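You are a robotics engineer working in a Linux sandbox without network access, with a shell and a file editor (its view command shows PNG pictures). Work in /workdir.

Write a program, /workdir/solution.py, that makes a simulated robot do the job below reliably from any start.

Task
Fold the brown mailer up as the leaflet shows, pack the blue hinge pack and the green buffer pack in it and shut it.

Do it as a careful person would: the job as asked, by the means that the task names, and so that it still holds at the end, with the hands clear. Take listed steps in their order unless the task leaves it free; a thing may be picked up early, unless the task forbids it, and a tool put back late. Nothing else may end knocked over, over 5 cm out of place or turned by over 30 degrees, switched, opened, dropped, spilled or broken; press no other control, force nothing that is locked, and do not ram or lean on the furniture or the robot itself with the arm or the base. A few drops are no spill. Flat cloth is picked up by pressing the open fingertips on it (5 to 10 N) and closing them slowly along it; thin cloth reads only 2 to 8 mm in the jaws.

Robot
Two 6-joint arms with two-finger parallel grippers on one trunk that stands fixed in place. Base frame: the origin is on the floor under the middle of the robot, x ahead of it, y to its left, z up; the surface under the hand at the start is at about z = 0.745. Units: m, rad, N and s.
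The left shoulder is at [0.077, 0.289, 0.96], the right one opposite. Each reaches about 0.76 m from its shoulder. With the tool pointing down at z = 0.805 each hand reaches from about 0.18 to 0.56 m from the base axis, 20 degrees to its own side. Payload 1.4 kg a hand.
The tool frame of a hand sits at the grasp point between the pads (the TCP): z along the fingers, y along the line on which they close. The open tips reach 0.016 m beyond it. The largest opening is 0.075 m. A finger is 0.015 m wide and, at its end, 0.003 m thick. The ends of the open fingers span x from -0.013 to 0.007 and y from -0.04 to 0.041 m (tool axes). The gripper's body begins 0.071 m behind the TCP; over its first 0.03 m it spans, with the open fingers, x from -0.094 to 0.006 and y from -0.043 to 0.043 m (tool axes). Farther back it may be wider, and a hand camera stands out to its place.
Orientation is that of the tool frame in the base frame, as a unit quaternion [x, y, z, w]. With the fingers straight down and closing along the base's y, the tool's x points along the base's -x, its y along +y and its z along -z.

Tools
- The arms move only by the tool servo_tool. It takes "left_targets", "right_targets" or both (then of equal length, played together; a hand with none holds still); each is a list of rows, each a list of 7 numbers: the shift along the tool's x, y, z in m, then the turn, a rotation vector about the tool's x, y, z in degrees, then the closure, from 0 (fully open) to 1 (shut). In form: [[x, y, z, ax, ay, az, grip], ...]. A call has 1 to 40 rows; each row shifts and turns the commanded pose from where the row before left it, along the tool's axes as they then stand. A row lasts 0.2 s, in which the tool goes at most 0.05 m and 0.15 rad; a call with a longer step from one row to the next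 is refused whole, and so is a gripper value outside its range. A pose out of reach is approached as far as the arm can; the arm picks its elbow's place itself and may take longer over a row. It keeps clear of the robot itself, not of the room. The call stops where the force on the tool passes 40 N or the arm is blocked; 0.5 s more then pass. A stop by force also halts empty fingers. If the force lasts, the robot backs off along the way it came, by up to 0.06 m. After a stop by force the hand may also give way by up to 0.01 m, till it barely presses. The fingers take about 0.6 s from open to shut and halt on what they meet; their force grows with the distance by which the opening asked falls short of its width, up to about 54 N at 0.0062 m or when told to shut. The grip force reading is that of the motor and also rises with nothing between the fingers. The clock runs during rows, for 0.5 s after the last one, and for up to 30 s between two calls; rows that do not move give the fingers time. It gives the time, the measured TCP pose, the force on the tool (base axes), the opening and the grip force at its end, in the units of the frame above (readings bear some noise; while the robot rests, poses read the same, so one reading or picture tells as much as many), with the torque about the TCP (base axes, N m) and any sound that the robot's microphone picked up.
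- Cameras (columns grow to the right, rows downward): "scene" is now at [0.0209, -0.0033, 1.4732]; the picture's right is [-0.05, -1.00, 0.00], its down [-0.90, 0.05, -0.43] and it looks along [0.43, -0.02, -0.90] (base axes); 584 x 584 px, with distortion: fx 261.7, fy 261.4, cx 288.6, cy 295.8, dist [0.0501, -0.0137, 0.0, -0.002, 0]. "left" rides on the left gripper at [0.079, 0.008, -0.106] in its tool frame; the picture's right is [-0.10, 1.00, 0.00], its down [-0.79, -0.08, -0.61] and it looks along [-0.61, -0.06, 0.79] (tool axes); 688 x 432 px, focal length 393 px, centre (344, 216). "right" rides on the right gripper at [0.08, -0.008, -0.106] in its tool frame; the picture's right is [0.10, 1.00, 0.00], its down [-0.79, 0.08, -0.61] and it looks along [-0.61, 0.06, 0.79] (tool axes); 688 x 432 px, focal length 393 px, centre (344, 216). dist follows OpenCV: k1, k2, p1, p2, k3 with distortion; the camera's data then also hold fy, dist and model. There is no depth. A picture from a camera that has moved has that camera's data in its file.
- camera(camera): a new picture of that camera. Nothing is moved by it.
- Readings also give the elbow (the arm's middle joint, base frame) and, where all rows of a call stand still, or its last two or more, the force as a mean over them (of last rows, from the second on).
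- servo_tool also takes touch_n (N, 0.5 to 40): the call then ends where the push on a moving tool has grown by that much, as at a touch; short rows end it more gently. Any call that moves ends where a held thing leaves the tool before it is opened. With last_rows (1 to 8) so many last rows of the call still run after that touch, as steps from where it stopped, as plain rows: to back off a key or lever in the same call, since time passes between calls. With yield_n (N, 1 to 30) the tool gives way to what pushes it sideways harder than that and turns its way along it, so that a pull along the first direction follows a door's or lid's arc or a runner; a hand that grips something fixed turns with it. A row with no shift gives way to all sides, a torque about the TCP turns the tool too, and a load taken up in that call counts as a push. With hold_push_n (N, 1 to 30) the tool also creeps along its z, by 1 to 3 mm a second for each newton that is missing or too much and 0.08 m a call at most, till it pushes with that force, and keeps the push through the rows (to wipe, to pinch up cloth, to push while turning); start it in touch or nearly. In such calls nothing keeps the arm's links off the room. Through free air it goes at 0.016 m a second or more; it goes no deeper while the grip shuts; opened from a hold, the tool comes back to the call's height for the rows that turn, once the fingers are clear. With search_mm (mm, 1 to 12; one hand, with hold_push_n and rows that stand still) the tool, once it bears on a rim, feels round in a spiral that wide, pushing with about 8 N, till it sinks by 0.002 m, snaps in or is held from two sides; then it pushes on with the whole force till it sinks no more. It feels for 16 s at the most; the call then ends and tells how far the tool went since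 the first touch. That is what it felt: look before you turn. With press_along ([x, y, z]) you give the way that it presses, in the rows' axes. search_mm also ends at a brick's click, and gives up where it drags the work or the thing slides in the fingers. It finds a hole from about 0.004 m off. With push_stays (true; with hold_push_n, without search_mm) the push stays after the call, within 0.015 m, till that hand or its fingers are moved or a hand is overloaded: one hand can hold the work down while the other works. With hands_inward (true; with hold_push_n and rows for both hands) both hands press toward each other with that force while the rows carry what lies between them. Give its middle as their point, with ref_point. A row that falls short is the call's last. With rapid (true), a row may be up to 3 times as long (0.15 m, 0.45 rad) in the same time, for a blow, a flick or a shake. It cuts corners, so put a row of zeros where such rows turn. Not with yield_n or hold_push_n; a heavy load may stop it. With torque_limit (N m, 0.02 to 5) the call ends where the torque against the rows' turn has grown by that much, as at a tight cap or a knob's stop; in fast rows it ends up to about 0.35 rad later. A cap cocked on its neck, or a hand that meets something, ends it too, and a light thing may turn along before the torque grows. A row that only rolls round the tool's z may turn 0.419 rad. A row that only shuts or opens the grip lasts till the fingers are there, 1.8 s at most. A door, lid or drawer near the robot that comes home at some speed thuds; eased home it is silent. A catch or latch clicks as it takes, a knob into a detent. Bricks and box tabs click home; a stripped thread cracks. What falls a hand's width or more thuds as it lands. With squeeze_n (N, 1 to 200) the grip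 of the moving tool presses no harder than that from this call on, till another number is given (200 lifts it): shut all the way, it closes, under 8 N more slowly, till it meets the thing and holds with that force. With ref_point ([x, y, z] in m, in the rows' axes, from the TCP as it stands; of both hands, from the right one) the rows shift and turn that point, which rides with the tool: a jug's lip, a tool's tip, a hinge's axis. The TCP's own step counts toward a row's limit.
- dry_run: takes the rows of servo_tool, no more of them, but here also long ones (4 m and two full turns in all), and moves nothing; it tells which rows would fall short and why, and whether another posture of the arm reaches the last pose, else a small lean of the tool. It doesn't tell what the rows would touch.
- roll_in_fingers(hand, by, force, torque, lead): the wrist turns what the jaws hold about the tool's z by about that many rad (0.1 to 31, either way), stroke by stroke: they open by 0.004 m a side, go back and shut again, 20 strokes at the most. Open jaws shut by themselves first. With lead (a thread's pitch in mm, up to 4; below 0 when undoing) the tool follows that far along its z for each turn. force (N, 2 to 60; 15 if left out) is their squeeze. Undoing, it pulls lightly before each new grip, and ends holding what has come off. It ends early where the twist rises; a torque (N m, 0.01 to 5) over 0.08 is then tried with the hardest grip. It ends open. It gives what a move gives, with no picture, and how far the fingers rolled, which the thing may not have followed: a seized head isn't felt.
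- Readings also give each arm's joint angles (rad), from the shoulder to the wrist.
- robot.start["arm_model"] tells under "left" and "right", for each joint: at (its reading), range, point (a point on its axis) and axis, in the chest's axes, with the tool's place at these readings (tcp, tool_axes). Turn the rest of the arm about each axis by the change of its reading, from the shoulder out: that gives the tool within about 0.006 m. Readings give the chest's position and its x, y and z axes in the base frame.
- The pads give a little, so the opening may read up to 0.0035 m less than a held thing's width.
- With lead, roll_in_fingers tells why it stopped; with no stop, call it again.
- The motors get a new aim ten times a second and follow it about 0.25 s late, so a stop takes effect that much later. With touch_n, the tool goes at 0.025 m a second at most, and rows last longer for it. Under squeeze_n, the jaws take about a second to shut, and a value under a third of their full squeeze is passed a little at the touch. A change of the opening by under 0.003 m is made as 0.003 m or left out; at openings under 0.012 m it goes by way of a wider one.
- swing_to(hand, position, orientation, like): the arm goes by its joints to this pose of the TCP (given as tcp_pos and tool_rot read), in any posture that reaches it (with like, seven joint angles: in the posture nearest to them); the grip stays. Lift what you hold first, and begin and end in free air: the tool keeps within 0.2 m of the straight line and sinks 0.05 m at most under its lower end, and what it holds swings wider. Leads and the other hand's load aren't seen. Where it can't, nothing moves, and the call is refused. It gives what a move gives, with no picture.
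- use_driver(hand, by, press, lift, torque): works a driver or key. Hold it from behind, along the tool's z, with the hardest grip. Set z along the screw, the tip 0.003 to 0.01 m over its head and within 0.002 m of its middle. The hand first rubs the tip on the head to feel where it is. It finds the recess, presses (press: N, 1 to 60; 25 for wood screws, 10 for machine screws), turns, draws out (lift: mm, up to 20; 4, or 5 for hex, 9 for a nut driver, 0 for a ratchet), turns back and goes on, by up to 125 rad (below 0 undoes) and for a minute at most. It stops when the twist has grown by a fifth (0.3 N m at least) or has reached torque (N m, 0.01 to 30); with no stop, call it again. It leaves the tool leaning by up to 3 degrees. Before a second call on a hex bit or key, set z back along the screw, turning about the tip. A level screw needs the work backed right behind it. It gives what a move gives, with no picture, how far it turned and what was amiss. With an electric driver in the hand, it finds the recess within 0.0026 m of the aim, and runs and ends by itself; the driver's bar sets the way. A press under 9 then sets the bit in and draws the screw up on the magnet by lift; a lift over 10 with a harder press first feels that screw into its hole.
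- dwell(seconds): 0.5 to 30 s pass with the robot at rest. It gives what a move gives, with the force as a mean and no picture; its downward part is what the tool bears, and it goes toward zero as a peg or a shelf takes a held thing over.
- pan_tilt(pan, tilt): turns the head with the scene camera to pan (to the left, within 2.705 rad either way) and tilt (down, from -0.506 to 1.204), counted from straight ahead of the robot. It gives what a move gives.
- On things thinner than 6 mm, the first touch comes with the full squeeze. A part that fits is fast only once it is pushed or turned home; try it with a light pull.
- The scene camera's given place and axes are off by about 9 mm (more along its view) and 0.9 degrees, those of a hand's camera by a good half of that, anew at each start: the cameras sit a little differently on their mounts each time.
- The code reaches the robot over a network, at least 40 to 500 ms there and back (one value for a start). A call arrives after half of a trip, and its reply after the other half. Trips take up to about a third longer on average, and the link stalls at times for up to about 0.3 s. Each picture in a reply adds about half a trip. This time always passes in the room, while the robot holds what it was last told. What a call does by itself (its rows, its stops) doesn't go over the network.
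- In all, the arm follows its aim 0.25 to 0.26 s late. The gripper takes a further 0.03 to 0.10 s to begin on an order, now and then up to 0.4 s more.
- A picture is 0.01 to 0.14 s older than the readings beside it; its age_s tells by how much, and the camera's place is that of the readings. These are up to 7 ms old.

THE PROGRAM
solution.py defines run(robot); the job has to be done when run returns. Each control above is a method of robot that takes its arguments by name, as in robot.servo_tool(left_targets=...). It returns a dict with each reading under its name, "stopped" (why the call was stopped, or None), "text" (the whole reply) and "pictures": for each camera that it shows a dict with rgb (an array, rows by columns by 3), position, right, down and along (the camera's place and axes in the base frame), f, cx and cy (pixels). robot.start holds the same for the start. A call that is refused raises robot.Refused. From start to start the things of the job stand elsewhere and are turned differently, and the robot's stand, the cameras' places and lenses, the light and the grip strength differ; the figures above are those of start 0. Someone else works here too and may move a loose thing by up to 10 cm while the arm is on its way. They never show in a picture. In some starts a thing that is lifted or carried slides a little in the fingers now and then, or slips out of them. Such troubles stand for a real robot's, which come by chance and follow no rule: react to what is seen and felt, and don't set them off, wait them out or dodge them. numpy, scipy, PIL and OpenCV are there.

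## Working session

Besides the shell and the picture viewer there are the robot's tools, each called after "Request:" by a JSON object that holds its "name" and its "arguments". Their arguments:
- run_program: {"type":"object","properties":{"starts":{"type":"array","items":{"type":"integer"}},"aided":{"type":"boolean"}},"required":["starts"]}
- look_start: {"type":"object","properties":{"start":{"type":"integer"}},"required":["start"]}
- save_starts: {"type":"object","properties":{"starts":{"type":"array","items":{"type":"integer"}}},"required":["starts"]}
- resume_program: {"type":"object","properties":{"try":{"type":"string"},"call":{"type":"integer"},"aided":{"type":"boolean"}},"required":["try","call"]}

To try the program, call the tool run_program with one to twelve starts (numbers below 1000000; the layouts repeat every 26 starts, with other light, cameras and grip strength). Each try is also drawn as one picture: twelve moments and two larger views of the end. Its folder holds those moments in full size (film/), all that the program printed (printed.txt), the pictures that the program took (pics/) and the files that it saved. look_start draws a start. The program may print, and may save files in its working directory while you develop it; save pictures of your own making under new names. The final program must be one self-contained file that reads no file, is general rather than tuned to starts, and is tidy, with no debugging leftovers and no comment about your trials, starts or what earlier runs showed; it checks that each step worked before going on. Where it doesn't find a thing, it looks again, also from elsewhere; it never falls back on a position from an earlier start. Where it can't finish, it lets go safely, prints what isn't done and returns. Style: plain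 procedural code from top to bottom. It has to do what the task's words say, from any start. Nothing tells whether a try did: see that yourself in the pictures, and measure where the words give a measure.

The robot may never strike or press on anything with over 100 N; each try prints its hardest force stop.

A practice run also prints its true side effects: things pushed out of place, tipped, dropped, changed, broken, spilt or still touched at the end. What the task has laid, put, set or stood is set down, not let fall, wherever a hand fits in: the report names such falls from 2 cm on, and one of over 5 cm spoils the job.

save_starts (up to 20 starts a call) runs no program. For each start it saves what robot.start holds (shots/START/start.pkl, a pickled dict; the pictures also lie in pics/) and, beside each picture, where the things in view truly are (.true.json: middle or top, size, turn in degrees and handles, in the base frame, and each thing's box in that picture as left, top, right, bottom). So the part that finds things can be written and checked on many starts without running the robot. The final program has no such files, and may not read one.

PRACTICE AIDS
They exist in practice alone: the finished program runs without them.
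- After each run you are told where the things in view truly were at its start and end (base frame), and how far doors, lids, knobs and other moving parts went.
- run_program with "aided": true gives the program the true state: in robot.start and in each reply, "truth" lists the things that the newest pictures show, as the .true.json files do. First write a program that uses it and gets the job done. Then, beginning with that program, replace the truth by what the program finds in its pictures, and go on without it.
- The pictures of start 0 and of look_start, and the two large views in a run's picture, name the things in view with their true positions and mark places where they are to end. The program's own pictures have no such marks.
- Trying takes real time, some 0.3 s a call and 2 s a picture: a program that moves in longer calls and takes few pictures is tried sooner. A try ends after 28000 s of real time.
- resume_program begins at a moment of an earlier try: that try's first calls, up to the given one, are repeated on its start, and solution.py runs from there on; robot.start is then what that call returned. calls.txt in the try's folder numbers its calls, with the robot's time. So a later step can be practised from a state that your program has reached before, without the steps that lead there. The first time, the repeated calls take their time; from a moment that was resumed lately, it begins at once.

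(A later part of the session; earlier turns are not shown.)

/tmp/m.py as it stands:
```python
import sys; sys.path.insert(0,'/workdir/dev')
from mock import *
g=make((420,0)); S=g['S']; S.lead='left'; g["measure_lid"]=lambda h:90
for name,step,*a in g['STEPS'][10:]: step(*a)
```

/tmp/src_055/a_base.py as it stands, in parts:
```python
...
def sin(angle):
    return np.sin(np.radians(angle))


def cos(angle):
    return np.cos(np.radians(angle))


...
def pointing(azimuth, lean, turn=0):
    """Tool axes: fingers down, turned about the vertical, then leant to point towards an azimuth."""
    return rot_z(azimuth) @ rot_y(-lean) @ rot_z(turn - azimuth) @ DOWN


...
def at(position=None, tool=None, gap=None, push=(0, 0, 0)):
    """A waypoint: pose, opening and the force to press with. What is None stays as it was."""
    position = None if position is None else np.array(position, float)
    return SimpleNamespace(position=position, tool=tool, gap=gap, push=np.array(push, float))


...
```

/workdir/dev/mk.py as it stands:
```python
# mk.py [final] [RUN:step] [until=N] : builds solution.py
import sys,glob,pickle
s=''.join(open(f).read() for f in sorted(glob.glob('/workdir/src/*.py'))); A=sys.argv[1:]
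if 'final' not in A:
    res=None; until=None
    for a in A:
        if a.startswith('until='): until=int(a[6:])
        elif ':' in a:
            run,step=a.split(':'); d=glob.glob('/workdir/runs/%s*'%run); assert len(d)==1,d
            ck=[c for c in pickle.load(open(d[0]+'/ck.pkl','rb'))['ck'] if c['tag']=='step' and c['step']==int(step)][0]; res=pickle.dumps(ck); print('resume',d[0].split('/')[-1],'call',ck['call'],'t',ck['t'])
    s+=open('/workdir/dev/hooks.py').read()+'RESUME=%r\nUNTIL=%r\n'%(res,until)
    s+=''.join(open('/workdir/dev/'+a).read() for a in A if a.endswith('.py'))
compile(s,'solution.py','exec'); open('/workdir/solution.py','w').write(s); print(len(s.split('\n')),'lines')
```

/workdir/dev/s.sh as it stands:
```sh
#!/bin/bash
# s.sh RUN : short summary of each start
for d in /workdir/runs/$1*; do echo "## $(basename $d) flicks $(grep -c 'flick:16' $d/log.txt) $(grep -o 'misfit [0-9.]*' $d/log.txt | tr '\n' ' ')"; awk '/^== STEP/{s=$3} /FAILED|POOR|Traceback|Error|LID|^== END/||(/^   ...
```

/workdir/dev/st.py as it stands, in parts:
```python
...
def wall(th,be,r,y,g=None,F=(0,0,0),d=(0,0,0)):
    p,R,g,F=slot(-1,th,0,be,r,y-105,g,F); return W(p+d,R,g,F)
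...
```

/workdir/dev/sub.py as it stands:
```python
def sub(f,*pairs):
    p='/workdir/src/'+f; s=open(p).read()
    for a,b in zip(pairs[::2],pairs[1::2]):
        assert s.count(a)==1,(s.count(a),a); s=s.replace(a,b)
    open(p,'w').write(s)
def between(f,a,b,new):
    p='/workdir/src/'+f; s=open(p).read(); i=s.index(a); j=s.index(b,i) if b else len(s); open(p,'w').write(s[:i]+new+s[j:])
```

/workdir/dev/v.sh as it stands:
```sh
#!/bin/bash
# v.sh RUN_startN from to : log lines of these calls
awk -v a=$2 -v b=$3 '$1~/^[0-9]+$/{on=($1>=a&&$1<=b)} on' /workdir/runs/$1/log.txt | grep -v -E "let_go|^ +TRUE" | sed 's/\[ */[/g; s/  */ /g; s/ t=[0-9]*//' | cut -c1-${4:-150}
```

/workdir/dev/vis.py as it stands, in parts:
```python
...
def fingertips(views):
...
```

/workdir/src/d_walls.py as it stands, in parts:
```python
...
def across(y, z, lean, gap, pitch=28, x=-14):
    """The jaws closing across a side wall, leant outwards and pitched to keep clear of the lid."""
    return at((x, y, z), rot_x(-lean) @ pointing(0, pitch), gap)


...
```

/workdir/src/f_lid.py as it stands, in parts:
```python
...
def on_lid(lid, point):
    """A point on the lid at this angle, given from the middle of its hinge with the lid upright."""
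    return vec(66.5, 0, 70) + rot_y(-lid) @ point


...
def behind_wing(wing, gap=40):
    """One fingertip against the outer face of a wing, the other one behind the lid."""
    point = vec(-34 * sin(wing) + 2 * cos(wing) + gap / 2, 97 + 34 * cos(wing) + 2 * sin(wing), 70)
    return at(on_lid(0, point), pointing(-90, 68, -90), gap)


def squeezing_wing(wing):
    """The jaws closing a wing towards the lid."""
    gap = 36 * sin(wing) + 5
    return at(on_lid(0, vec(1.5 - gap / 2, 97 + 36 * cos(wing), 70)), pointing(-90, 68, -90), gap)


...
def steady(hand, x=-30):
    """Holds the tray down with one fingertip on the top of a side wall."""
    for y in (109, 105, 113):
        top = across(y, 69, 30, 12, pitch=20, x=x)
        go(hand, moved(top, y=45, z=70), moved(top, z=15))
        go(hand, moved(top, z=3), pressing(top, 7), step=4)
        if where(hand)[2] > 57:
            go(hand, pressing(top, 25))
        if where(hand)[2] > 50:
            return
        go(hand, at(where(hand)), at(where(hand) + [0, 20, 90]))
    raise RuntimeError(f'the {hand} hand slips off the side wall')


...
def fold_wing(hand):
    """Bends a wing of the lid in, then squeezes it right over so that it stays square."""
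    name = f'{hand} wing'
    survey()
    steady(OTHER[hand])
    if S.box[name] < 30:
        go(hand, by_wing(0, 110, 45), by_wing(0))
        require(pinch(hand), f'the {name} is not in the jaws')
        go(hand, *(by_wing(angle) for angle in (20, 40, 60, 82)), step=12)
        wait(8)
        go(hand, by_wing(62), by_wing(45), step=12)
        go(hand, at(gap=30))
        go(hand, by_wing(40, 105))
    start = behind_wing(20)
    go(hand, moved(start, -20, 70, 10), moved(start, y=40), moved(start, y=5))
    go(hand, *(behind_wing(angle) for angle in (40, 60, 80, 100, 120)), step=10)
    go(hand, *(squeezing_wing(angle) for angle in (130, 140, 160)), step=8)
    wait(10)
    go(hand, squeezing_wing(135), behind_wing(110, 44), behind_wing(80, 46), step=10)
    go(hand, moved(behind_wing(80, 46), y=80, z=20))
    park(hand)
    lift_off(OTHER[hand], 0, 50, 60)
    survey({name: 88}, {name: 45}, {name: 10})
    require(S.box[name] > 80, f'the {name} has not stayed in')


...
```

```bash
cd /workdir; cat > /tmp/e.py <<'E'
import sys; sys.path.insert(0,'/workdir/dev')
from sub import *
sub('f_lid.py','''    """Holds the tray down with one fingertip on the top of a side wall."""
    for y in (109, 105, 113):
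        top = across(y, 69, 30, 12, pitch=20, x=x)
''','''    """Holds the tray down by the top of a side wall, whose outer edge nests between the fingertips."""
    for y in (106, 102, 110):
        top = across(y, 71, 30, 5, pitch=20, x=x)
''','''2 * sin(wing), 70)
    return at(on_lid(0, point), pointing(-90, 68, -90), gap)''','''2 * sin(wing), 58)
    return at(on_lid(0, point), pointing(-90, 74, -90), gap)''','''97 + 36 * cos(wing), 70)), pointing(-90, 68, -90), gap)''','''97 + 36 * cos(wing), 58)), pointing(-90, 74, -90), gap)''')
E
python3 /tmp/e.py; python3 /tmp/m.py; python3 dev/mk.py 055_start6:10
```

```text
(420, 0) fold_tuck 6 left [ 83.  66. 175.] plate 142 hands 126 table 90 ik 0 7
(420, 0) fold_tuck 8 left [ 28.  66. 203.] plate 123 hands 114 table 100 ik 0 4
(420, 0) tip_lid 5 right [ 85.  30. 168.] plate 153 hands 149 table 154 ik 0 6
(420, 0) shut_lid 9 right [-57.  22.  88.] plate 122 hands 33 table 127 ik 0 0
(420, 0) shut_lid 10 right [-59.  22.  70.] plate 147 hands 34 table 153 ik 0 0
(420, 0) shut_lid 12 right [-57.  22.  88.] plate 147 hands 35 table 153 ik 0 0
resume 055_start6 call 330 t 777.5
1561 lines
```

Request:
{"name": "resume_program", "arguments": {"try": "055_start6", "call": 330, "aided": true}}

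```text
start 6: the program ran to its end; ended at 1114 s after 114 calls; force stops 0; side effects: none; picture: runs/058_start6/film.png
truly, at the start (base frame, m): brown mailer middle [0.375, -0.075, 0.746], turned -90.0 degrees; blue hinge pack middle [0.377, 0.276, 0.755], turned -119.0 degrees; brown mailer inside top [0.379, -0.075, 0.748], turned -90.0 degrees; green buffer pack middle [0.406, -0.422, 0.754], turned -82.0 degrees; brown mailer left front ear middle [0.276, 0.06, 0.746], turned to -0.0 degrees (shut 90.0, open 0.0); brown mailer left outer wall middle [0.375, 0.067, 0.746], turned to 0.0 degrees (shut 90.0, open 0.0); brown mailer left wall top middle [0.375, 0.105, 0.746], turned to 0.0 degrees (shut 90.0, open 0.0); brown mailer left inner wall middle [0.375, 0.142, 0.746], turned to 0.0 degrees (shut 90.0, open 0.0); brown mailer left back ear middle [0.474, 0.06, 0.746], turned to 0.0 degrees (shut 90.0, open 0.0); brown mailer front wall middle [0.275, -0.075, 0.746], turned to 0.0 degrees (shut 90.0, open 0.0); brown mailer back wall middle [0.476, -0.075, 0.746], turned to -0.0 degrees (shut 90.0, open 0.0); brown mailer left lid wing middle [0.576, 0.048, 0.746], turned to 0.0 degrees (shut 90.0, open 0.0); brown mailer right inner wall middle [0.375, -0.292, 0.746], turned to 0.0 degrees (shut 90.0, open 0.0); brown mailer right front ear middle [0.276, -0.21, 0.746], turned to -0.0 degrees (shut 90.0, open 0.0); brown mailer lid middle [0.574, -0.075, 0.746], turned to 0.0 degrees (shut 90.0, open 0.0); brown mailer right wall top middle [0.375, -0.255, 0.746], turned to 0.0 degrees (shut 90.0, open 0.0)
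truly, at the end (base frame, m): brown mailer left wall top middle [0.405, 0.12, 0.815], turned to 86.4 degrees (shut 90.0, open 0.0); brown mailer right wall top middle [0.421, -0.09, 0.815], turned to 88.3 degrees (shut 90.0, open 0.0); brown mailer left outer wall middle [0.405, 0.123, 0.781], turned to 89.6 degrees (shut 90.0, open 0.0); brown mailer left inner wall middle [0.405, 0.116, 0.781], turned to 93.0 degrees (shut 90.0, open 0.0); brown mailer right outer wall middle [0.422, -0.094, 0.781], turned to 89.6 degrees (shut 90.0, open 0.0); brown mailer left lid wing middle [0.406, 0.11, 0.787], turned to 92.9 degrees (shut 90.0, open 0.0); brown mailer right inner wall middle [0.421, -0.086, 0.781], turned to 91.1 degrees (shut 90.0, open 0.0); brown mailer right lid wing middle [0.421, -0.082, 0.787], turned to 89.1 degrees (shut 90.0, open 0.0); brown mailer front wall middle [0.347, 0.009, 0.78], turned to 89.2 degrees (shut 90.0, open 0.0); brown mailer lid middle [0.414, 0.015, 0.812], turned to 90.9 degrees (shut 90.0, open 0.0)
truly, parts that move: brown mailer left front ear turns from 90 (shut) to 0 (open) degrees: -0 at the start, -0 to -0 on the way, -0 at the end; brown mailer left outer wall turns from 90 (shut) to 0 (open) degrees: 0 at the start, 0 to 90.4 on the way, 89.6 at the end; brown mailer left wall top turns from 90 (shut) to 0 (open) degrees: 0 at the start, 0 to 86.4 on the way, 86.4 at the end; brown mailer left inner wall turns from 90 (shut) to 0 (open) degrees: 0 at the start, 0 to 93.1 on the way, 93 at the end; brown mailer left back ear turns from 90 (shut) to 0 (open) degrees: 0 at the start, 0 to 0 on the way, 0 at the end; brown mailer front wall turns from 90 (shut) to 0 (open) degrees: 0 at the start, 0 to 89.5 on the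 way, 89.2 at the end; brown mailer back wall turns from 90 (shut) to 0 (open) degrees: -0 at the start, -0 to 91.1 on the way, 91.1 at the end; brown mailer left lid wing turns from 90 (shut) to 0 (open) degrees: 0 at the start, -1.3 to 156 on the way, 92.9 at the end
```

```bash
cd /workdir; dev/v.sh 058_start6 352 470 140 | grep -E "steady:(5|7)|wing:(15|16|18|22)|_lid:[4-9]|_lid:10|LID|END|FAIL|!"
```

```text
356 r steady:5 [-34 109 69] e [-4 3 -2] 1 F [0 0 10] op 6 | box [0 1 0] 1 
357 r steady:7 [-40 112 61] e [-10 6 -10] 3 F [2 0 24] op 7 | box [0 1 0] 1 
366 l fold_wing:15 [56 89 129] e [0 7 1] 1 F [-3 2 0] op 41 | box [-1 1 1] 1 lW=118
367 l fold_wing:16 [60 69 129] e [1 6 1] 1 F [-2 2 0] op 17 | box [0 1 1] -0 lW=156
369 l fold_wing:18 [55 106 130] e [-1 1 2] 1 F [-2 -2 0] op 44 | box [-1 0 0] -0 lW=93
376 SURVEY fold_wing:22 at 412 -3 0.1 moved 0 -1 q=0.87 miss=1329 extra=10 F=88 B=89 Lid=1 Tuck=76 lW=91 
381 l steady:5 [-35 107 73] e [-5 1 2] 1 F [-2 1 10] op 5 | box [-1 1 0] -0 
382 l steady:7 [-41 111 65] e [-11 5 -6] 3 F [1 0 25] op 5 | box [-1 1 0] -0 
391 r fold_wing:15 [55 87 128] e [-1 5 0] 2 F [0 -4 0] op 39 | box [0 2 1] -0 rW=107
392 r fold_wing:16 [64 73 127] e [5 10 -1] 2 F [-1 -4 0] op 17 | box [3 4 1] 2 rW=143
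394 r fold_wing:18 [56 105 129] e [-1 1 1] 0 F [-2 1 0] op 47 | box [4 4 0] 2 rW=85
401 SURVEY fold_wing:22 at 417 -0 2.2 moved 4 3 q=0.86 miss=1318 extra=3 F=88 B=90 Lid=1 Tuck=76 lW=91 rW=84 
406 l steady:5 [12 108 72] e [-3 2 1] 1 F [0 1 10] op 6 | box [0 1 0] -0 
407 l steady:7 [5 111 64] e [-10 5 -7] 2 F [0 1 26] op 5 | box [0 1 0] -0 
408 r tip_lid:5 [87 30 170] e [2 0 2] 1 F [-3 -1 0] op 0 | box [0 1 0] -0 
409 r tip_lid:6 [-26 32 114] e [-3 2 -1] 1 F [2 0 3] op 0 | box [0 1 0] -0 Lid=67 rW=89
411 r tip_lid:8 [13 119 207] e [-1 -1 2] 0 F [-3 0 0] op 0 | box [0 1 0] -0 Lid=41
420 LID 43 true 41.3
425 l steady:5 [-11 110 71] e [-6 4 0] 1 F [0 2 10] op 5 | box [0 1 0] -0 
426 l steady:7 [-17 114 63] e [-12 8 -8] 3 F [-1 2 27] op 4 | box [0 1 0] -0 
427 r shut_lid:5 [15 24 219] e [0 2 1] 1 F [-2 -3 -1] op 57 | box [0 1 0] -0 
428 r shut_lid:6 [-31 23 144] e [-1 1 3] 1 F [1 1 1] op 57 | box [0 1 0] -0 Lid=51
429 r shut_lid:7 [-27 25 124] e [-4 3 2] 1 F [-2 1 1] op 36 | box [0 1 0] -0 B=89 Lid=59 Tuck=121
430 r shut_lid:8 [-33 25 99] e [4 3 6] 2 F [-2 2 3] op 37 | box [0 1 0] -0 Lid=66 Tuck=126
431 r shut_lid:9 [-53 22 86] e [4 0 -3] 1 F [-2 0 2] op 57 | box [0 1 0] -0 B=91 Lid=81 Tuck=97
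432 r shut_lid:10 [-53 21 70] e [5 -1 0] 1 F [0 1 12] op 57 | box [0 1 0] -0 Lid=91 Tuck=89
444 LID 87 true 90.9
== END box [0 1 0] -1 B=91 F=89 Lid=91 Tuck=89 lI=93 lO=90 lT=86 lW=93 lbe=90 lfe=90 rI=91 rO=90 rT=88 rW=89 rbe=90 rfe=90
```

```bash
cd /workdir; cat > /tmp/e.py <<'E'
import sys; sys.path.insert(0,'/workdir/dev')
from sub import *
sub('f_lid.py','for angle in (130, 140, 160))','for angle in (130, 140, 162))')
E
python3 /tmp/e.py; python3 dev/mk.py
```

```text
1561 lines
```

Request:
{"name": "run_program", "arguments": {"starts": [13,3,4,8,9,10,11,14], "aided": true}}

```text
start 13: the program ran to its end; ended at 787 s after 345 calls; force stops 0; side effects: none; picture: runs/059_start13/film.png
truly, at the start (base frame, m): brown mailer middle [0.425, 0.125, 0.746], turned -90.0 degrees; blue hinge pack middle [0.457, 0.447, 0.755], turned -93.0 degrees; brown mailer inside top [0.429, 0.125, 0.748], turned -90.0 degrees; green buffer pack middle [0.494, -0.211, 0.754], turned -84.0 degrees; brown mailer left inner wall middle [0.425, 0.342, 0.746], turned to 0.0 degrees (shut 90.0, open 0.0); brown mailer left front ear middle [0.326, 0.26, 0.746], turned to -0.0 degrees (shut 90.0, open 0.0); brown mailer left wall top middle [0.425, 0.305, 0.746], turned to 0.0 degrees (shut 90.0, open 0.0); brown mailer right inner wall middle [0.425, -0.092, 0.746], turned to 0.0 degrees (shut 90.0, open 0.0); brown mailer left outer wall middle [0.425, 0.267, 0.746], turned to 0.0 degrees (shut 90.0, open 0.0); brown mailer right wall top middle [0.425, -0.055, 0.746], turned to 0.0 degrees (shut 90.0, open 0.0); brown mailer right front ear middle [0.326, -0.01, 0.746], turned to -0.0 degrees (shut 90.0, open 0.0)
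truly, at the end (base frame, m): brown mailer middle [0.392, 0.134, 0.746], turned -89.0 degrees; blue hinge pack middle [0.457, 0.447, 0.755], turned -93.0 degrees; brown mailer inside top [0.396, 0.134, 0.748], turned -89.0 degrees; green buffer pack middle [0.494, -0.211, 0.754], turned -84.0 degrees; brown mailer left front ear middle [0.34, 0.247, 0.787], turned to 73.3 degrees (shut 90.0, open 0.0); brown mailer left inner wall middle [0.388, 0.351, 0.747], turned to 0.2 degrees (shut 90.0, open 0.0); brown mailer left wall top middle [0.389, 0.314, 0.747], turned to 0.4 degrees (shut 90.0, open 0.0); brown mailer left outer wall middle [0.389, 0.277, 0.747], turned to 0.0 degrees (shut 90.0, open 0.0); brown mailer left back ear middle [0.462, 0.268, 0.781], turned to 23.8 degrees (shut 90.0, open 0.0); brown mailer left lid wing middle [0.525, 0.259, 0.862], turned to 0.2 degrees (shut 90.0, open 0.0); brown mailer front wall middle [0.315, 0.133, 0.779], turned to 71.5 degrees (shut 90.0, open 0.0); brown mailer right inner wall middle [0.396, -0.082, 0.747], turned to 0.2 degrees (shut 90.0, open 0.0); brown mailer back wall middle [0.476, 0.136, 0.776], turned to 59.2 degrees (shut 90.0, open 0.0); brown mailer lid middle [0.526, 0.137, 0.861], turned to -0.0 degrees (shut 90.0, open 0.0); brown mailer right wall top middle [0.395, -0.046, 0.747], turned to -0.2 degrees (shut 90.0, open 0.0); brown mailer tuck flap middle [0.575, 0.137, 0.943], turned to -0.0 degrees (shut 90.0, open 0.0)
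truly, parts that move: brown mailer left inner wall turns from 90 (shut) to 0 (open) degrees: 0 at the start, 0 to 0.2 on the way, 0.2 at the end; brown mailer left front ear turns from 90 (shut) to 0 (open) degrees: -0 at the start, -5.3 to 125.4 on the way, 73.3 at the end; brown mailer left wall top turns from 90 (shut) to 0 (open) degrees: 0 at the start, 0 to 0.4 on the way, 0.4 at the end; brown mailer right inner wall turns from 90 (shut) to 0 (open) degrees: 0 at the start, 0 to 0.2 on the way, 0.2 at the end; brown mailer left outer wall turns from 90 (shut) to 0 (open) degrees: 0 at the start, 0 to 1.8 on the way, 0 at the end; brown mailer right wall top turns from 90 (shut) to 0 (open) degrees: 0 at the start, -0.2 to 0 on the way, -0.2 at the end; brown mailer right front ear turns from 90 (shut) to 0 (open) degrees: -0 at the start, -5.3 to 0.4 on the way, -0.8 at the end; brown mailer left back ear turns from 90 (shut) to 0 (open) degrees: 0 at the start, -0.8 to 23.8 on the way, 23.8 at the end
Not done, because the left back ear has not stayed in: folding in the left ears, folding in the right ears, locking the first side wall, locking the second side wall, centring the tray, packing the blue hinge pack, packing the green buffer pack, folding the tuck flap, folding in the left wing, folding in the right wing, tipping the lid, shutting the lid

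start 3: the program ran to its end; ended at 1106 s after 442 calls; force stops 0; side effects: none; picture: runs/059_start3/film.png
truly, at the start (base frame, m): brown mailer middle [0.375, 0.025, 0.746], turned -90.0 degrees; blue hinge pack middle [0.428, 0.361, 0.755], turned -105.0 degrees; brown mailer inside top [0.379, 0.025, 0.748], turned -90.0 degrees; green buffer pack middle [0.412, -0.336, 0.754], turned -91.0 degrees; brown mailer right front ear middle [0.276, -0.11, 0.746], turned to -0.0 degrees (shut 90.0, open 0.0); brown mailer left front ear middle [0.276, 0.16, 0.746], turned to -0.0 degrees (shut 90.0, open 0.0); brown mailer right outer wall middle [0.375, -0.117, 0.746], turned to 0.0 degrees (shut 90.0, open 0.0); brown mailer left outer wall middle [0.375, 0.167, 0.746], turned to 0.0 degrees (shut 90.0, open 0.0); brown mailer right wall top middle [0.375, -0.155, 0.746], turned to 0.0 degrees (shut 90.0, open 0.0); brown mailer front wall middle [0.275, 0.025, 0.746], turned to 0.0 degrees (shut 90.0, open 0.0); brown mailer left wall top middle [0.375, 0.205, 0.746], turned to 0.0 degrees (shut 90.0, open 0.0); brown mailer right inner wall middle [0.375, -0.192, 0.746], turned to 0.0 degrees (shut 90.0, open 0.0); brown mailer left inner wall middle [0.375, 0.242, 0.746], turned to 0.0 degrees (shut 90.0, open 0.0); brown mailer right back ear middle [0.474, -0.11, 0.746], turned to 0.0 degrees (shut 90.0, open 0.0); brown mailer left back ear middle [0.474, 0.16, 0.746], turned to 0.0 degrees (shut 90.0, open 0.0); brown mailer back wall middle [0.476, 0.025, 0.746], turned to -0.0 degrees (shut 90.0, open 0.0)
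truly, at the end (base frame, m): brown mailer left wall top middle [0.403, 0.103, 0.815], turned to 89.4 degrees (shut 90.0, open 0.0); brown mailer right wall top middle [0.411, -0.108, 0.815], turned to 85.4 degrees (shut 90.0, open 0.0); brown mailer left outer wall middle [0.403, 0.106, 0.781], turned to 89.6 degrees (shut 90.0, open 0.0); brown mailer right outer wall middle [0.411, -0.111, 0.781], turned to 89.6 degrees (shut 90.0, open 0.0); brown mailer left inner wall middle [0.403, 0.099, 0.781], turned to 90.0 degrees (shut 90.0, open 0.0); brown mailer left lid wing middle [0.403, 0.093, 0.787], turned to 92.9 degrees (shut 90.0, open 0.0); brown mailer right inner wall middle [0.411, -0.104, 0.782], turned to 94.0 degrees (shut 90.0, open 0.0); brown mailer right lid wing middle [0.411, -0.098, 0.787], turned to 93.6 degrees (shut 90.0, open 0.0); brown mailer front wall middle [0.34, -0.005, 0.78], turned to 89.2 degrees (shut 90.0, open 0.0); brown mailer lid middle [0.407, -0.002, 0.812], turned to 90.9 degrees (shut 90.0, open 0.0)
truly, parts that move: brown mailer right front ear turns from 90 (shut) to 0 (open) degrees: -0 at the start, -4 to 126.2 on the way, 89.6 at the end; brown mailer left front ear turns from 90 (shut) to 0 (open) degrees: -0 at the start, -4 to 127.9 on the way, 63 at the end; brown mailer right outer wall turns from 90 (shut) to 0 (open) degrees: 0 at the start, -0.1 to 94.1 on the way, 89.6 at the end; brown mailer left outer wall turns from 90 (shut) to 0 (open) degrees: 0 at the start, 0 to 90.4 on the way, 89.6 at the end; brown mailer right wall top turns from 90 (shut) to 0 (open) degrees: 0 at the start, -0.3 to 89.3 on the way, 85.4 at the end; brown mailer front wall turns from 90 (shut) to 0 (open) degrees: 0 at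 the start, 0 to 137.4 on the way, 89.2 at the end; brown mailer left wall top turns from 90 (shut) to 0 (open) degrees: 0 at the start, 0 to 96 on the way, 89.4 at the end; brown mailer right inner wall turns from 90 (shut) to 0 (open) degrees: 0 at the start, 0 to 112.4 on the way, 94 at the end

start 4: the program ran to its end; ended at 1142 s after 489 calls; force stops 0; side effects: none; picture: runs/059_start4/film.png
truly, at the start (base frame, m): brown mailer middle [0.325, 0.075, 0.746], turned -90.0 degrees; blue hinge pack middle [0.386, 0.435, 0.755], turned -170.0 degrees; brown mailer inside top [0.329, 0.075, 0.748], turned -90.0 degrees; green buffer pack middle [0.31, -0.275, 0.754], turned -87.0 degrees; brown mailer right front ear middle [0.226, -0.06, 0.746], turned to -0.0 degrees (shut 90.0, open 0.0); brown mailer right outer wall middle [0.325, -0.067, 0.746], turned to 0.0 degrees (shut 90.0, open 0.0); brown mailer right wall top middle [0.325, -0.105, 0.746], turned to 0.0 degrees (shut 90.0, open 0.0); brown mailer right inner wall middle [0.325, -0.142, 0.746], turned to 0.0 degrees (shut 90.0, open 0.0); brown mailer front wall middle [0.225, 0.075, 0.746], turned to 0.0 degrees (shut 90.0, open 0.0); brown mailer right back ear middle [0.424, -0.06, 0.746], turned to 0.0 degrees (shut 90.0, open 0.0); brown mailer back wall middle [0.426, 0.075, 0.746], turned to -0.0 degrees (shut 90.0, open 0.0); brown mailer right lid wing middle [0.526, -0.048, 0.746], turned to 0.0 degrees (shut 90.0, open 0.0); brown mailer left inner wall middle [0.325, 0.292, 0.746], turned to 0.0 degrees (shut 90.0, open 0.0); brown mailer left front ear middle [0.226, 0.21, 0.746], turned to -0.0 degrees (shut 90.0, open 0.0); brown mailer left outer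 wall middle [0.325, 0.217, 0.746], turned to 0.0 degrees (shut 90.0, open 0.0); brown mailer lid middle [0.524, 0.075, 0.746], turned to 0.0 degrees (shut 90.0, open 0.0)
truly, at the end (base frame, m): brown mailer left wall top middle [0.426, 0.107, 0.814], turned to 90.7 degrees (shut 90.0, open 0.0); brown mailer left outer wall middle [0.426, 0.111, 0.781], turned to 89.6 degrees (shut 90.0, open 0.0); brown mailer right wall top middle [0.431, -0.103, 0.815], turned to 86.9 degrees (shut 90.0, open 0.0); brown mailer left inner wall middle [0.426, 0.103, 0.781], turned to 88.7 degrees (shut 90.0, open 0.0); brown mailer left lid wing middle [0.427, 0.098, 0.787], turned to 92.9 degrees (shut 90.0, open 0.0); brown mailer right outer wall middle [0.431, -0.106, 0.781], turned to 89.6 degrees (shut 90.0, open 0.0); brown mailer right inner wall middle [0.43, -0.099, 0.781], turned to 92.5 degrees (shut 90.0, open 0.0); brown mailer right lid wing middle [0.43, -0.093, 0.787], turned to 93.7 degrees (shut 90.0, open 0.0); brown mailer front wall middle [0.362, 0.001, 0.78], turned to 89.2 degrees (shut 90.0, open 0.0); brown mailer lid middle [0.429, 0.002, 0.812], turned to 90.9 degrees (shut 90.0, open 0.0)
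truly, parts that move: brown mailer right front ear turns from 90 (shut) to 0 (open) degrees: -0 at the start, -2.4 to 124.8 on the way, 89.6 at the end; brown mailer right outer wall turns from 90 (shut) to 0 (open) degrees: 0 at the start, -0.2 to 94.8 on the way, 89.6 at the end; brown mailer right wall top turns from 90 (shut) to 0 (open) degrees: 0 at the start, -0.2 to 90 on the way, 86.9 at the end; brown mailer right inner wall turns from 90 (shut) to 0 (open) degrees: 0 at the start, 0 to 112.9 on the way, 92.5 at the end; brown mailer front wall turns from 90 (shut) to 0 (open) degrees: 0 at the start, 0 to 136.3 on the way, 89.2 at the end; brown mailer right back ear turns from 90 (shut) to 0 (open) degrees: 0 at the start, -15.2 to 128.5 on the way, 89.6 at the end; brown mailer back wall turns from 90 (shut) to 0 (open) degrees: -0 at the start, -0 to 142.9 on the way, 91.1 at the end; brown mailer right lid wing turns from 90 (shut) to 0 (open) degrees: 0 at the start, 0 to 157.4 on the way, 93.7 at the end

start 8: the program ran to its end; ended at 1216 s after 478 calls; force stops 0; side effects: none; picture: runs/059_start8/film.png
truly, at the start (base frame, m): brown mailer middle [0.375, -0.025, 0.746], turned -90.0 degrees; blue hinge pack middle [0.415, 0.324, 0.755], turned 0.0 degrees; brown mailer inside top [0.379, -0.025, 0.748], turned -90.0 degrees; green buffer pack middle [0.36, -0.349, 0.754], turned -101.0 degrees; brown mailer right wall top middle [0.375, -0.205, 0.746], turned to 0.0 degrees (shut 90.0, open 0.0); brown mailer right outer wall middle [0.375, -0.167, 0.746], turned to 0.0 degrees (shut 90.0, open 0.0); brown mailer right inner wall middle [0.375, -0.242, 0.746], turned to 0.0 degrees (shut 90.0, open 0.0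); brown mailer right front ear middle [0.276, -0.16, 0.746], turned to -0.0 degrees (shut 90.0, open 0.0); brown mailer right back ear middle [0.474, -0.16, 0.746], turned to 0.0 degrees (shut 90.0, open 0.0); brown mailer front wall middle [0.275, -0.025, 0.746], turned to 0.0 degrees (shut 90.0, open 0.0); brown mailer left front ear middle [0.276, 0.11, 0.746], turned to -0.0 degrees (shut 90.0, open 0.0); brown mailer left wall top middle [0.375, 0.155, 0.746], turned to 0.0 degrees (shut 90.0, open 0.0); brown mailer left outer wall middle [0.375, 0.117, 0.746], turned to 0.0 degrees (shut 90.0, open 0.0); brown mailer left inner wall middle [0.375, 0.192, 0.746], turned to 0.0 degrees (shut 90.0, open 0.0); brown mailer back wall middle [0.476, -0.025, 0.746], turned to -0.0 degrees (shut 90.0, open 0.0); brown mailer right lid wing middle [0.576, -0.148, 0.746], turned to 0.0 degrees (shut 90.0, open 0.0)
truly, at the end (base frame, m): brown mailer right wall top middle [0.41, -0.095, 0.815], turned to 90.2 degrees (shut 90.0, open 0.0); brown mailer left wall top middle [0.408, 0.115, 0.814], turned to 93.0 degrees (shut 90.0, open 0.0); brown mailer right outer wall middle [0.411, -0.099, 0.781], turned to 89.6 degrees (shut 90.0, open 0.0); brown mailer left outer wall middle [0.408, 0.118, 0.781], turned to 89.6 degrees (shut 90.0, open 0.0); brown mailer right inner wall middle [0.41, -0.092, 0.781], turned to 89.2 degrees (shut 90.0, open 0.0); brown mailer left inner wall middle [0.408, 0.111, 0.781], turned to 86.4 degrees (shut 90.0, open 0.0); brown mailer right lid wing middle [0.41, -0.085, 0.787], turned to 94.0 degrees (shut 90.0, open 0.0); brown mailer left lid wing middle [0.409, 0.105, 0.787], turned to 93.0 degrees (shut 90.0, open 0.0); brown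 mailer front wall middle [0.343, 0.009, 0.78], turned to 89.2 degrees (shut 90.0, open 0.0); brown mailer lid middle [0.41, 0.01, 0.812], turned to 90.9 degrees (shut 90.0, open 0.0)
truly, parts that move: brown mailer right wall top turns from 90 (shut) to 0 (open) degrees: 0 at the start, -0.4 to 94.4 on the way, 90.2 at the end; brown mailer right outer wall turns from 90 (shut) to 0 (open) degrees: 0 at the start, 0 to 90.4 on the way, 89.6 at the end; brown mailer right inner wall turns from 90 (shut) to 0 (open) degrees: 0 at the start, -0.3 to 107.8 on the way, 89.2 at the end; brown mailer right front ear turns from 90 (shut) to 0 (open) degrees: -0 at the start, -3.1 to 154.3 on the way, 89.6 at the end; brown mailer right back ear turns from 90 (shut) to 0 (open) degrees: 0 at the start, -0.8 to 155.3 on the way, 89.6 at the end; brown mailer front wall turns from 90 (shut) to 0 (open) degrees: 0 at the start, 0 to 136.8 on the way, 89.2 at the end; brown mailer left front ear turns from 90 (shut) to 0 (open) degrees: -0 at the start, -3.1 to 127.8 on the way, 89.6 at the end; brown mailer left wall top turns from 90 (shut) to 0 (open) degrees: 0 at the start, -0.3 to 94.1 on the way, 93 at the end

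start 9: the program ran to its end; ended at 1167 s after 468 calls; force stops 0; side effects: none; picture: runs/059_start9/film.png
truly, at the start (base frame, m): brown mailer middle [0.425, -0.025, 0.746], turned -90.0 degrees; blue hinge pack middle [0.4, 0.334, 0.755], turned 59.0 degrees; brown mailer inside top [0.429, -0.025, 0.748], turned -90.0 degrees; green buffer pack middle [0.457, -0.368, 0.754], turned -97.0 degrees; brown mailer right front ear middle [0.326, -0.16, 0.746], turned to -0.0 degrees (shut 90.0, open 0.0); brown mailer right wall top middle [0.425, -0.205, 0.746], turned to 0.0 degrees (shut 90.0, open 0.0); brown mailer right outer wall middle [0.425, -0.167, 0.746], turned to 0.0 degrees (shut 90.0, open 0.0); brown mailer right inner wall middle [0.425, -0.242, 0.746], turned to 0.0 degrees (shut 90.0, open 0.0); brown mailer left front ear middle [0.326, 0.11, 0.746], turned to -0.0 degrees (shut 90.0, open 0.0); brown mailer front wall middle [0.325, -0.025, 0.746], turned to 0.0 degrees (shut 90.0, open 0.0); brown mailer right back ear middle [0.524, -0.16, 0.746], turned to 0.0 degrees (shut 90.0, open 0.0); brown mailer left outer wall middle [0.425, 0.117, 0.746], turned to 0.0 degrees (shut 90.0, open 0.0); brown mailer left wall top middle [0.425, 0.155, 0.746], turned to 0.0 degrees (shut 90.0, open 0.0); brown mailer left inner wall middle [0.425, 0.192, 0.746], turned to 0.0 degrees (shut 90.0, open 0.0); brown mailer back wall middle [0.526, -0.025, 0.746], turned to -0.0 degrees (shut 90.0, open 0.0); brown mailer left back ear middle [0.524, 0.11, 0.746], turned to 0.0 degrees (shut 90.0, open 0.0)
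truly, at the end (base frame, m): brown mailer left wall top middle [0.443, 0.082, 0.815], turned to 86.7 degrees (shut 90.0, open 0.0); brown mailer right wall top middle [0.43, -0.128, 0.815], turned to 90.4 degrees (shut 90.0, open 0.0); brown mailer right front ear middle [0.393, -0.125, 0.78], turned to 89.6 degrees (shut 90.0, open 0.0); brown mailer left outer wall middle [0.443, 0.086, 0.781], turned to 89.6 degrees (shut 90.0, open 0.0); brown mailer right outer wall middle [0.429, -0.131, 0.781], turned to 89.6 degrees (shut 90.0, open 0.0); brown mailer left inner wall middle [0.443, 0.078, 0.781], turned to 92.7 degrees (shut 90.0, open 0.0); brown mailer left lid wing middle [0.442, 0.074, 0.787], turned to 90.3 degrees (shut 90.0, open 0.0); brown mailer right inner wall middle [0.43, -0.124, 0.781], turned to 89.0 degrees (shut 90.0, open 0.0); brown mailer right lid wing middle [0.43, -0.117, 0.787], turned to 94.9 degrees (shut 90.0, open 0.0); brown mailer front wall middle [0.369, -0.018, 0.78], turned to 89.2 degrees (shut 90.0, open 0.0); brown mailer lid middle [0.436, -0.023, 0.812], turned to 90.9 degrees (shut 90.0, open 0.0)
truly, parts that move: brown mailer right front ear turns from 90 (shut) to 0 (open) degrees: -0 at the start, -2.8 to 156.7 on the way, 89.6 at the end; brown mailer right wall top turns from 90 (shut) to 0 (open) degrees: 0 at the start, 0 to 95.2 on the way, 90.4 at the end; brown mailer right outer wall turns from 90 (shut) to 0 (open) degrees: 0 at the start, 0 to 90.4 on the way, 89.6 at the end; brown mailer right inner wall turns from 90 (shut) to 0 (open) degrees: 0 at the start, 0 to 109.4 on the way, 89 at the end; brown mailer left front ear turns from 90 (shut) to 0 (open) degrees: -0 at the start, -2.8 to 125.3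 on the way, 89.6 at the end; brown mailer front wall turns from 90 (shut) to 0 (open) degrees: 0 at the start, 0 to 136.6 on the way, 89.2 at the end; brown mailer right back ear turns from 90 (shut) to 0 (open) degrees: 0 at the start, -13.9 to 155.5 on the way, 89.6 at the end; brown mailer left outer wall turns from 90 (shut) to 0 (open) degrees: 0 at the start, -0.2 to 95.5 on the way, 89.6 at the end

start 10: the program ran to its end; ended at 1184 s after 432 calls; force stops 0; side effects: none; picture: runs/059_start10/film.png
truly, at the start (base frame, m): brown mailer middle [0.375, -0.025, 0.746], turned -90.0 degrees; blue hinge pack middle [0.356, 0.336, 0.755], turned -169.0 degrees; brown mailer inside top [0.379, -0.025, 0.748], turned -90.0 degrees; green buffer pack middle [0.397, -0.375, 0.754], turned -105.0 degrees; brown mailer right outer wall middle [0.375, -0.167, 0.746], turned to 0.0 degrees (shut 90.0, open 0.0); brown mailer right wall top middle [0.375, -0.205, 0.746], turned to 0.0 degrees (shut 90.0, open 0.0); brown mailer left front ear middle [0.276, 0.11, 0.746], turned to -0.0 degrees (shut 90.0, open 0.0); brown mailer right inner wall middle [0.375, -0.242, 0.746], turned to 0.0 degrees (shut 90.0, open 0.0); brown mailer left outer wall middle [0.375, 0.117, 0.746], turned to 0.0 degrees (shut 90.0, open 0.0); brown mailer right front ear middle [0.276, -0.16, 0.746], turned to -0.0 degrees (shut 90.0, open 0.0); brown mailer left wall top middle [0.375, 0.155, 0.746], turned to 0.0 degrees (shut 90.0, open 0.0); brown mailer front wall middle [0.275, -0.025, 0.746], turned to 0.0 degrees (shut 90.0, open 0.0); brown mailer right back ear middle [0.474, -0.16, 0.746], turned to 0.0 degrees (shut 90.0, open 0.0); brown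 mailer left inner wall middle [0.375, 0.192, 0.746], turned to 0.0 degrees (shut 90.0, open 0.0); brown mailer left back ear middle [0.474, 0.11, 0.746], turned to 0.0 degrees (shut 90.0, open 0.0); brown mailer back wall middle [0.476, -0.025, 0.746], turned to -0.0 degrees (shut 90.0, open 0.0)
truly, at the end (base frame, m): brown mailer right wall top middle [0.421, -0.091, 0.815], turned to 90.3 degrees (shut 90.0, open 0.0); brown mailer left wall top middle [0.412, 0.12, 0.815], turned to 85.3 degrees (shut 90.0, open 0.0); brown mailer right outer wall middle [0.421, -0.094, 0.781], turned to 89.6 degrees (shut 90.0, open 0.0); brown mailer left outer wall middle [0.412, 0.123, 0.781], turned to 89.6 degrees (shut 90.0, open 0.0); brown mailer right inner wall middle [0.42, -0.087, 0.781], turned to 89.1 degrees (shut 90.0, open 0.0); brown mailer right lid wing middle [0.42, -0.083, 0.787], turned to 89.3 degrees (shut 90.0, open 0.0); brown mailer left inner wall middle [0.412, 0.116, 0.782], turned to 94.1 degrees (shut 90.0, open 0.0); brown mailer left lid wing middle [0.412, 0.111, 0.787], turned to 90.3 degrees (shut 90.0, open 0.0); brown mailer front wall middle [0.349, 0.012, 0.78], turned to 89.2 degrees (shut 90.0, open 0.0); brown mailer lid middle [0.417, 0.015, 0.812], turned to 90.9 degrees (shut 90.0, open 0.0)
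truly, parts that move: brown mailer right outer wall turns from 90 (shut) to 0 (open) degrees: 0 at the start, 0 to 90.4 on the way, 89.6 at the end; brown mailer right wall top turns from 90 (shut) to 0 (open) degrees: 0 at the start, 0 to 96.1 on the way, 90.3 at the end; brown mailer left front ear turns from 90 (shut) to 0 (open) degrees: -0 at the start, -3.3 to 124.5 on the way, 89.6 at the end; brown mailer right inner wall turns from 90 (shut) to 0 (open) degrees: 0 at the start, 0 to 108.3 on the way, 89.1 at the end; brown mailer left outer wall turns from 90 (shut) to 0 (open) degrees: 0 at the start, -0.1 to 95 on the way, 89.6 at the end; brown mailer right front ear turns from 90 (shut) to 0 (open) degrees: -0 at the start, -3.3 to 151.7 on the way, 89.6 at the end; brown mailer left wall top turns from 90 (shut) to 0 (open) degrees: 0 at the start, -0.3 to 89 on the way, 85.3 at the end; brown mailer front wall turns from 90 (shut) to 0 (open) degrees: 0 at the start, 0 to 137 on the way, 89.2 at the end

start 11: the program ran to its end; ended at 1086 s after 447 calls; force stops 0; side effects: none; picture: runs/059_start11/film.png
truly, at the start (base frame, m): brown mailer middle [0.375, 0.025, 0.746], turned -90.0 degrees; blue hinge pack middle [0.356, 0.391, 0.755], turned -23.0 degrees; brown mailer inside top [0.379, 0.025, 0.748], turned -90.0 degrees; green buffer pack middle [0.392, -0.323, 0.754], turned -87.0 degrees; brown mailer left wall top middle [0.375, 0.205, 0.746], turned to 0.0 degrees (shut 90.0, open 0.0); brown mailer left inner wall middle [0.375, 0.242, 0.746], turned to 0.0 degrees (shut 90.0, open 0.0); brown mailer right front ear middle [0.276, -0.11, 0.746], turned to -0.0 degrees (shut 90.0, open 0.0); brown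 mailer left outer wall middle [0.375, 0.167, 0.746], turned to 0.0 degrees (shut 90.0, open 0.0); brown mailer right outer wall middle [0.375, -0.117, 0.746], turned to 0.0 degrees (shut 90.0, open 0.0); brown mailer right wall top middle [0.375, -0.155, 0.746], turned to 0.0 degrees (shut 90.0, open 0.0); brown mailer right inner wall middle [0.375, -0.192, 0.746], turned to 0.0 degrees (shut 90.0, open 0.0); brown mailer left front ear middle [0.276, 0.16, 0.746], turned to -0.0 degrees (shut 90.0, open 0.0); brown mailer left back ear middle [0.474, 0.16, 0.746], turned to 0.0 degrees (shut 90.0, open 0.0); brown mailer front wall middle [0.275, 0.025, 0.746], turned to 0.0 degrees (shut 90.0, open 0.0); brown mailer right back ear middle [0.474, -0.11, 0.746], turned to 0.0 degrees (shut 90.0, open 0.0); brown mailer back wall middle [0.476, 0.025, 0.746], turned to -0.0 degrees (shut 90.0, open 0.0)
truly, at the end (base frame, m): brown mailer left wall top middle [0.425, 0.11, 0.814], turned to 90.5 degrees (shut 90.0, open 0.0); brown mailer right wall top middle [0.428, -0.1, 0.815], turned to 86.7 degrees (shut 90.0, open 0.0); brown mailer right front ear middle [0.391, -0.101, 0.78], turned to 89.6 degrees (shut 90.0, open 0.0); brown mailer left outer wall middle [0.425, 0.113, 0.781], turned to 89.6 degrees (shut 90.0, open 0.0); brown mailer right outer wall middle [0.428, -0.104, 0.781], turned to 89.6 degrees (shut 90.0, open 0.0); brown mailer left inner wall middle [0.425, 0.106, 0.781], turned to 88.9 degrees (shut 90.0, open 0.0); brown mailer left lid wing middle [0.426, 0.102, 0.787], turned to 89.5 degrees (shut 90.0, open 0.0); brown mailer right inner wall middle [0.428, -0.097, 0.781], turned to 92.7 degrees (shut 90.0, open 0.0); brown mailer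 right lid wing middle [0.428, -0.092, 0.787], turned to 91.4 degrees (shut 90.0, open 0.0); brown mailer front wall middle [0.36, 0.004, 0.78], turned to 89.2 degrees (shut 90.0, open 0.0); brown mailer lid middle [0.427, 0.005, 0.812], turned to 90.9 degrees (shut 90.0, open 0.0)
truly, parts that move: brown mailer left wall top turns from 90 (shut) to 0 (open) degrees: 0 at the start, 0 to 96 on the way, 90.5 at the end; brown mailer left inner wall turns from 90 (shut) to 0 (open) degrees: 0 at the start, 0 to 107.4 on the way, 88.9 at the end; brown mailer right front ear turns from 90 (shut) to 0 (open) degrees: -0 at the start, -3.8 to 123.3 on the way, 89.6 at the end; brown mailer left outer wall turns from 90 (shut) to 0 (open) degrees: 0 at the start, 0 to 90.4 on the way, 89.6 at the end; brown mailer right outer wall turns from 90 (shut) to 0 (open) degrees: 0 at the start, 0 to 94.9 on the way, 89.6 at the end; brown mailer right wall top turns from 90 (shut) to 0 (open) degrees: 0 at the start, -0.2 to 90 on the way, 86.7 at the end; brown mailer right inner wall turns from 90 (shut) to 0 (open) degrees: 0 at the start, 0 to 111.2 on the way, 92.7 at the end; brown mailer left front ear turns from 90 (shut) to 0 (open) degrees: -0 at the start, -3.8 to 154.2 on the way, 89.6 at the end

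start 14: the program ran to its end; ended at 1139 s after 478 calls; force stops 0; side effects: none; picture: runs/059_start14/film.png
truly, at the start (base frame, m): brown mailer middle [0.375, 0.125, 0.746], turned -90.0 degrees; blue hinge pack middle [0.38, 0.464, 0.755], turned -99.0 degrees; brown mailer inside top [0.379, 0.125, 0.748], turned -90.0 degrees; green buffer pack middle [0.441, -0.23, 0.754], turned -80.0 degrees; brown mailer left wall top middle [0.375, 0.305, 0.746], turned to 0.0 degrees (shut 90.0, open 0.0); brown mailer left inner wall middle [0.375, 0.342, 0.746], turned to 0.0 degrees (shut 90.0, open 0.0); brown mailer left outer wall middle [0.375, 0.267, 0.746], turned to 0.0 degrees (shut 90.0, open 0.0); brown mailer left front ear middle [0.276, 0.26, 0.746], turned to -0.0 degrees (shut 90.0, open 0.0); brown mailer left back ear middle [0.474, 0.26, 0.746], turned to 0.0 degrees (shut 90.0, open 0.0); brown mailer front wall middle [0.275, 0.125, 0.746], turned to 0.0 degrees (shut 90.0, open 0.0); brown mailer back wall middle [0.476, 0.125, 0.746], turned to -0.0 degrees (shut 90.0, open 0.0); brown mailer left lid wing middle [0.576, 0.248, 0.746], turned to 0.0 degrees (shut 90.0, open 0.0); brown mailer lid middle [0.574, 0.125, 0.746], turned to 0.0 degrees (shut 90.0, open 0.0); brown mailer right inner wall middle [0.375, -0.092, 0.746], turned to 0.0 degrees (shut 90.0, open 0.0); brown mailer right outer wall middle [0.375, -0.017, 0.746], turned to 0.0 degrees (shut 90.0, open 0.0); brown mailer right front ear middle [0.276, -0.01, 0.746], turned to -0.0 degrees (shut 90.0, open 0.0)
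truly, at the end (base frame, m): brown mailer right wall top middle [0.43, -0.103, 0.815], turned to 86.2 degrees (shut 90.0, open 0.0); brown mailer left wall top middle [0.431, 0.107, 0.815], turned to 90.1 degrees (shut 90.0, open 0.0); brown mailer right outer wall middle [0.43, -0.106, 0.781], turned to 89.6 degrees (shut 90.0, open 0.0); brown mailer right inner wall middle [0.43, -0.099, 0.781], turned to 93.2 degrees (shut 90.0, open 0.0); brown mailer left outer wall middle [0.431, 0.111, 0.781], turned to 89.6 degrees (shut 90.0, open 0.0); brown mailer right lid wing middle [0.43, -0.093, 0.787], turned to 94.2 degrees (shut 90.0, open 0.0); brown mailer left inner wall middle [0.431, 0.103, 0.781], turned to 89.3 degrees (shut 90.0, open 0.0); brown mailer left lid wing middle [0.431, 0.099, 0.787], turned to 89.1 degrees (shut 90.0, open 0.0); brown mailer front wall middle [0.363, 0.002, 0.78], turned to 89.2 degrees (shut 90.0, open 0.0); brown mailer lid middle [0.431, 0.002, 0.812], turned to 90.9 degrees (shut 90.0, open 0.0)
truly, parts that move: brown mailer left wall top turns from 90 (shut) to 0 (open) degrees: 0 at the start, 0 to 96 on the way, 90.1 at the end; brown mailer left inner wall turns from 90 (shut) to 0 (open) degrees: 0 at the start, 0 to 109.6 on the way, 89.3 at the end; brown mailer left outer wall turns from 90 (shut) to 0 (open) degrees: 0 at the start, 0 to 90.4 on the way, 89.6 at the end; brown mailer left front ear turns from 90 (shut) to 0 (open) degrees: -0 at the start, -3 to 152.4 on the way, 89.6 at the end; brown mailer left back ear turns from 90 (shut) to 0 (open) degrees: 0 at the start, -1.1 to 155.8 on the way, 89.6 at the end; brown mailer front wall turns from 90 (shut) to 0 (open) degrees: 0 at the start, 0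 to 136.7 on the way, 89.2 at the end; brown mailer back wall turns from 90 (shut) to 0 (open) degrees: -0 at the start, -0.1 to 143 on the way, 91.1 at the end; brown mailer left lid wing turns from 90 (shut) to 0 (open) degrees: 0 at the start, 0 to 146.5 on the way, 89.1 at the end
```

```bash
cd /workdir; dev/s.sh 059
```

```text
## 059_start10 flicks 3 misfit 1.03 
  [5]   ! 181 stopped in row 12 (left hand): the held thing left the tool; the commanded pose is now the measured one []
  [13] 408 LID 41 true 42.4
  [14] 432 LID 87 true 90.9
  [14] == END t=1184 box [0 1 0] -0 B=91 F=89 Lid=91 Tuck=89 lI=94 lO=90 lT=85 lW=90 lbe=90 lfe=90 rI=89 rO=90 rT=90 rW=89 rbe=90 rfe=90
## 059_start11 flicks 3 misfit 1.15 
  [13] 423 LID 41 true 41.3
  [14] 447 LID 87 true 90.9
  [14] == END t=1086 box [ 1 -1  0] 0 B=91 F=89 Lid=91 Tuck=89 lI=89 lO=90 lT=90 lW=90 lbe=90 lfe=90 rI=93 rO=90 rT=87 rW=91 rbe=90 rfe=90
## 059_start13 flicks 18 misfit 1.20 
  [1] 72 FAILED the back ear is not in the jaws
  [1] 153 FAILED the back ear has not stayed up
  [3] 285 FAILED the left back ear has not stayed in
  [3] 312 FAILED the left back ear has not stayed in
  [3] 339 FAILED the left back ear has not stayed in
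  [3] == END t=787 box [-1  0  0] -0 B=59 F=72 lbe=24 lfe=73 rbe=4 rfe=-1
## 059_start14 flicks 4 misfit 1.06 
  [9]   ! 333 stopped in row 6 (right hand): the held thing left the tool; the commanded pose is now the measured one []
  [9] 335 FAILED the green buffer pack is not in the jaws
  [13] 454 LID 37 true 40.7
  [14] 478 LID 91 true 90.9
  [14] == END t=1139 box [-1 -1  0] 0 B=91 F=89 Lid=91 Tuck=89 lI=89 lO=90 lT=90 lW=89 lbe=90 lfe=90 rI=93 rO=90 rT=86 rW=94 rbe=90 rfe=90
## 059_start3 flicks 3 misfit 1.17 
  [5]   ! 179 stopped in row 1 (right hand): the held thing left the tool; the commanded pose is now the measured one []
  [5]   ! 183 stopped in row 12 (right hand): the held thing left the tool; the commanded pose is now the measured one []
  [13] 418 LID 43 true 41.2
  [14] 442 LID 89 true 90.9
  [14] == END t=1106 box [0 0 0] -0 B=91 F=89 Lid=91 Tuck=89 lI=90 lO=90 lT=89 lW=93 lbe=90 lfe=63 rI=94 rO=90 rT=85 rW=94 rbe=90 rfe=90
## 059_start4 flicks 4 misfit 0.93 
  [9]   ! 320 stopped in row 6 (right hand): the held thing left the tool; the commanded pose is now the measured one []
  [9] 322 FAILED the green buffer pack is not in the jaws
  [9]   ! 344 stopped in row 9 (right hand): the held thing left the tool; the commanded pose is now the measured one []
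  [9] 346 FAILED the green buffer pack is not in the jaws
  [13] 465 LID 41 true 41.3
  [14] 489 LID 85 true 90.9
  [14] == END t=1142 box [ 0 -3  0] -1 B=91 F=89 Lid=91 Tuck=89 lI=89 lO=90 lT=91 lW=93 lbe=90 lfe=90 rI=92 rO=90 rT=87 rW=94 rbe=90 rfe=90
## 059_start8 flicks 5 misfit 0.96 
  [5]   ! 188 stopped in row 12 (left hand): the held thing left the tool; the commanded pose is now the measured one []
  [9]   ! 333 stopped in row 9 (right hand): the held thing left the tool; the commanded pose is now the measured one ['heard: thud']
  [9] 335 FAILED the green buffer pack is not in the jaws
  [13] 454 LID 41 true 41.8
  [14] 478 LID 87 true 90.9
  [14] == END t=1216 box [0 0 0] 0 B=91 F=89 Lid=91 Tuck=89 lI=86 lO=90 lT=93 lW=93 lbe=90 lfe=90 rI=89 rO=90 rT=90 rW=94 rbe=90 rfe=90
## 059_start9 flicks 6 misfit 1.32 
  [13] 444 LID 43 true 40.7
  [14] 468 LID 87 true 90.9
  [14] == END t=1167 box [0 0 0] -0 B=91 F=89 Lid=91 Tuck=89 lI=93 lO=90 lT=87 lW=90 lbe=90 lfe=90 rI=89 rO=90 rT=90 rW=95 rbe=90 rfe=90
```

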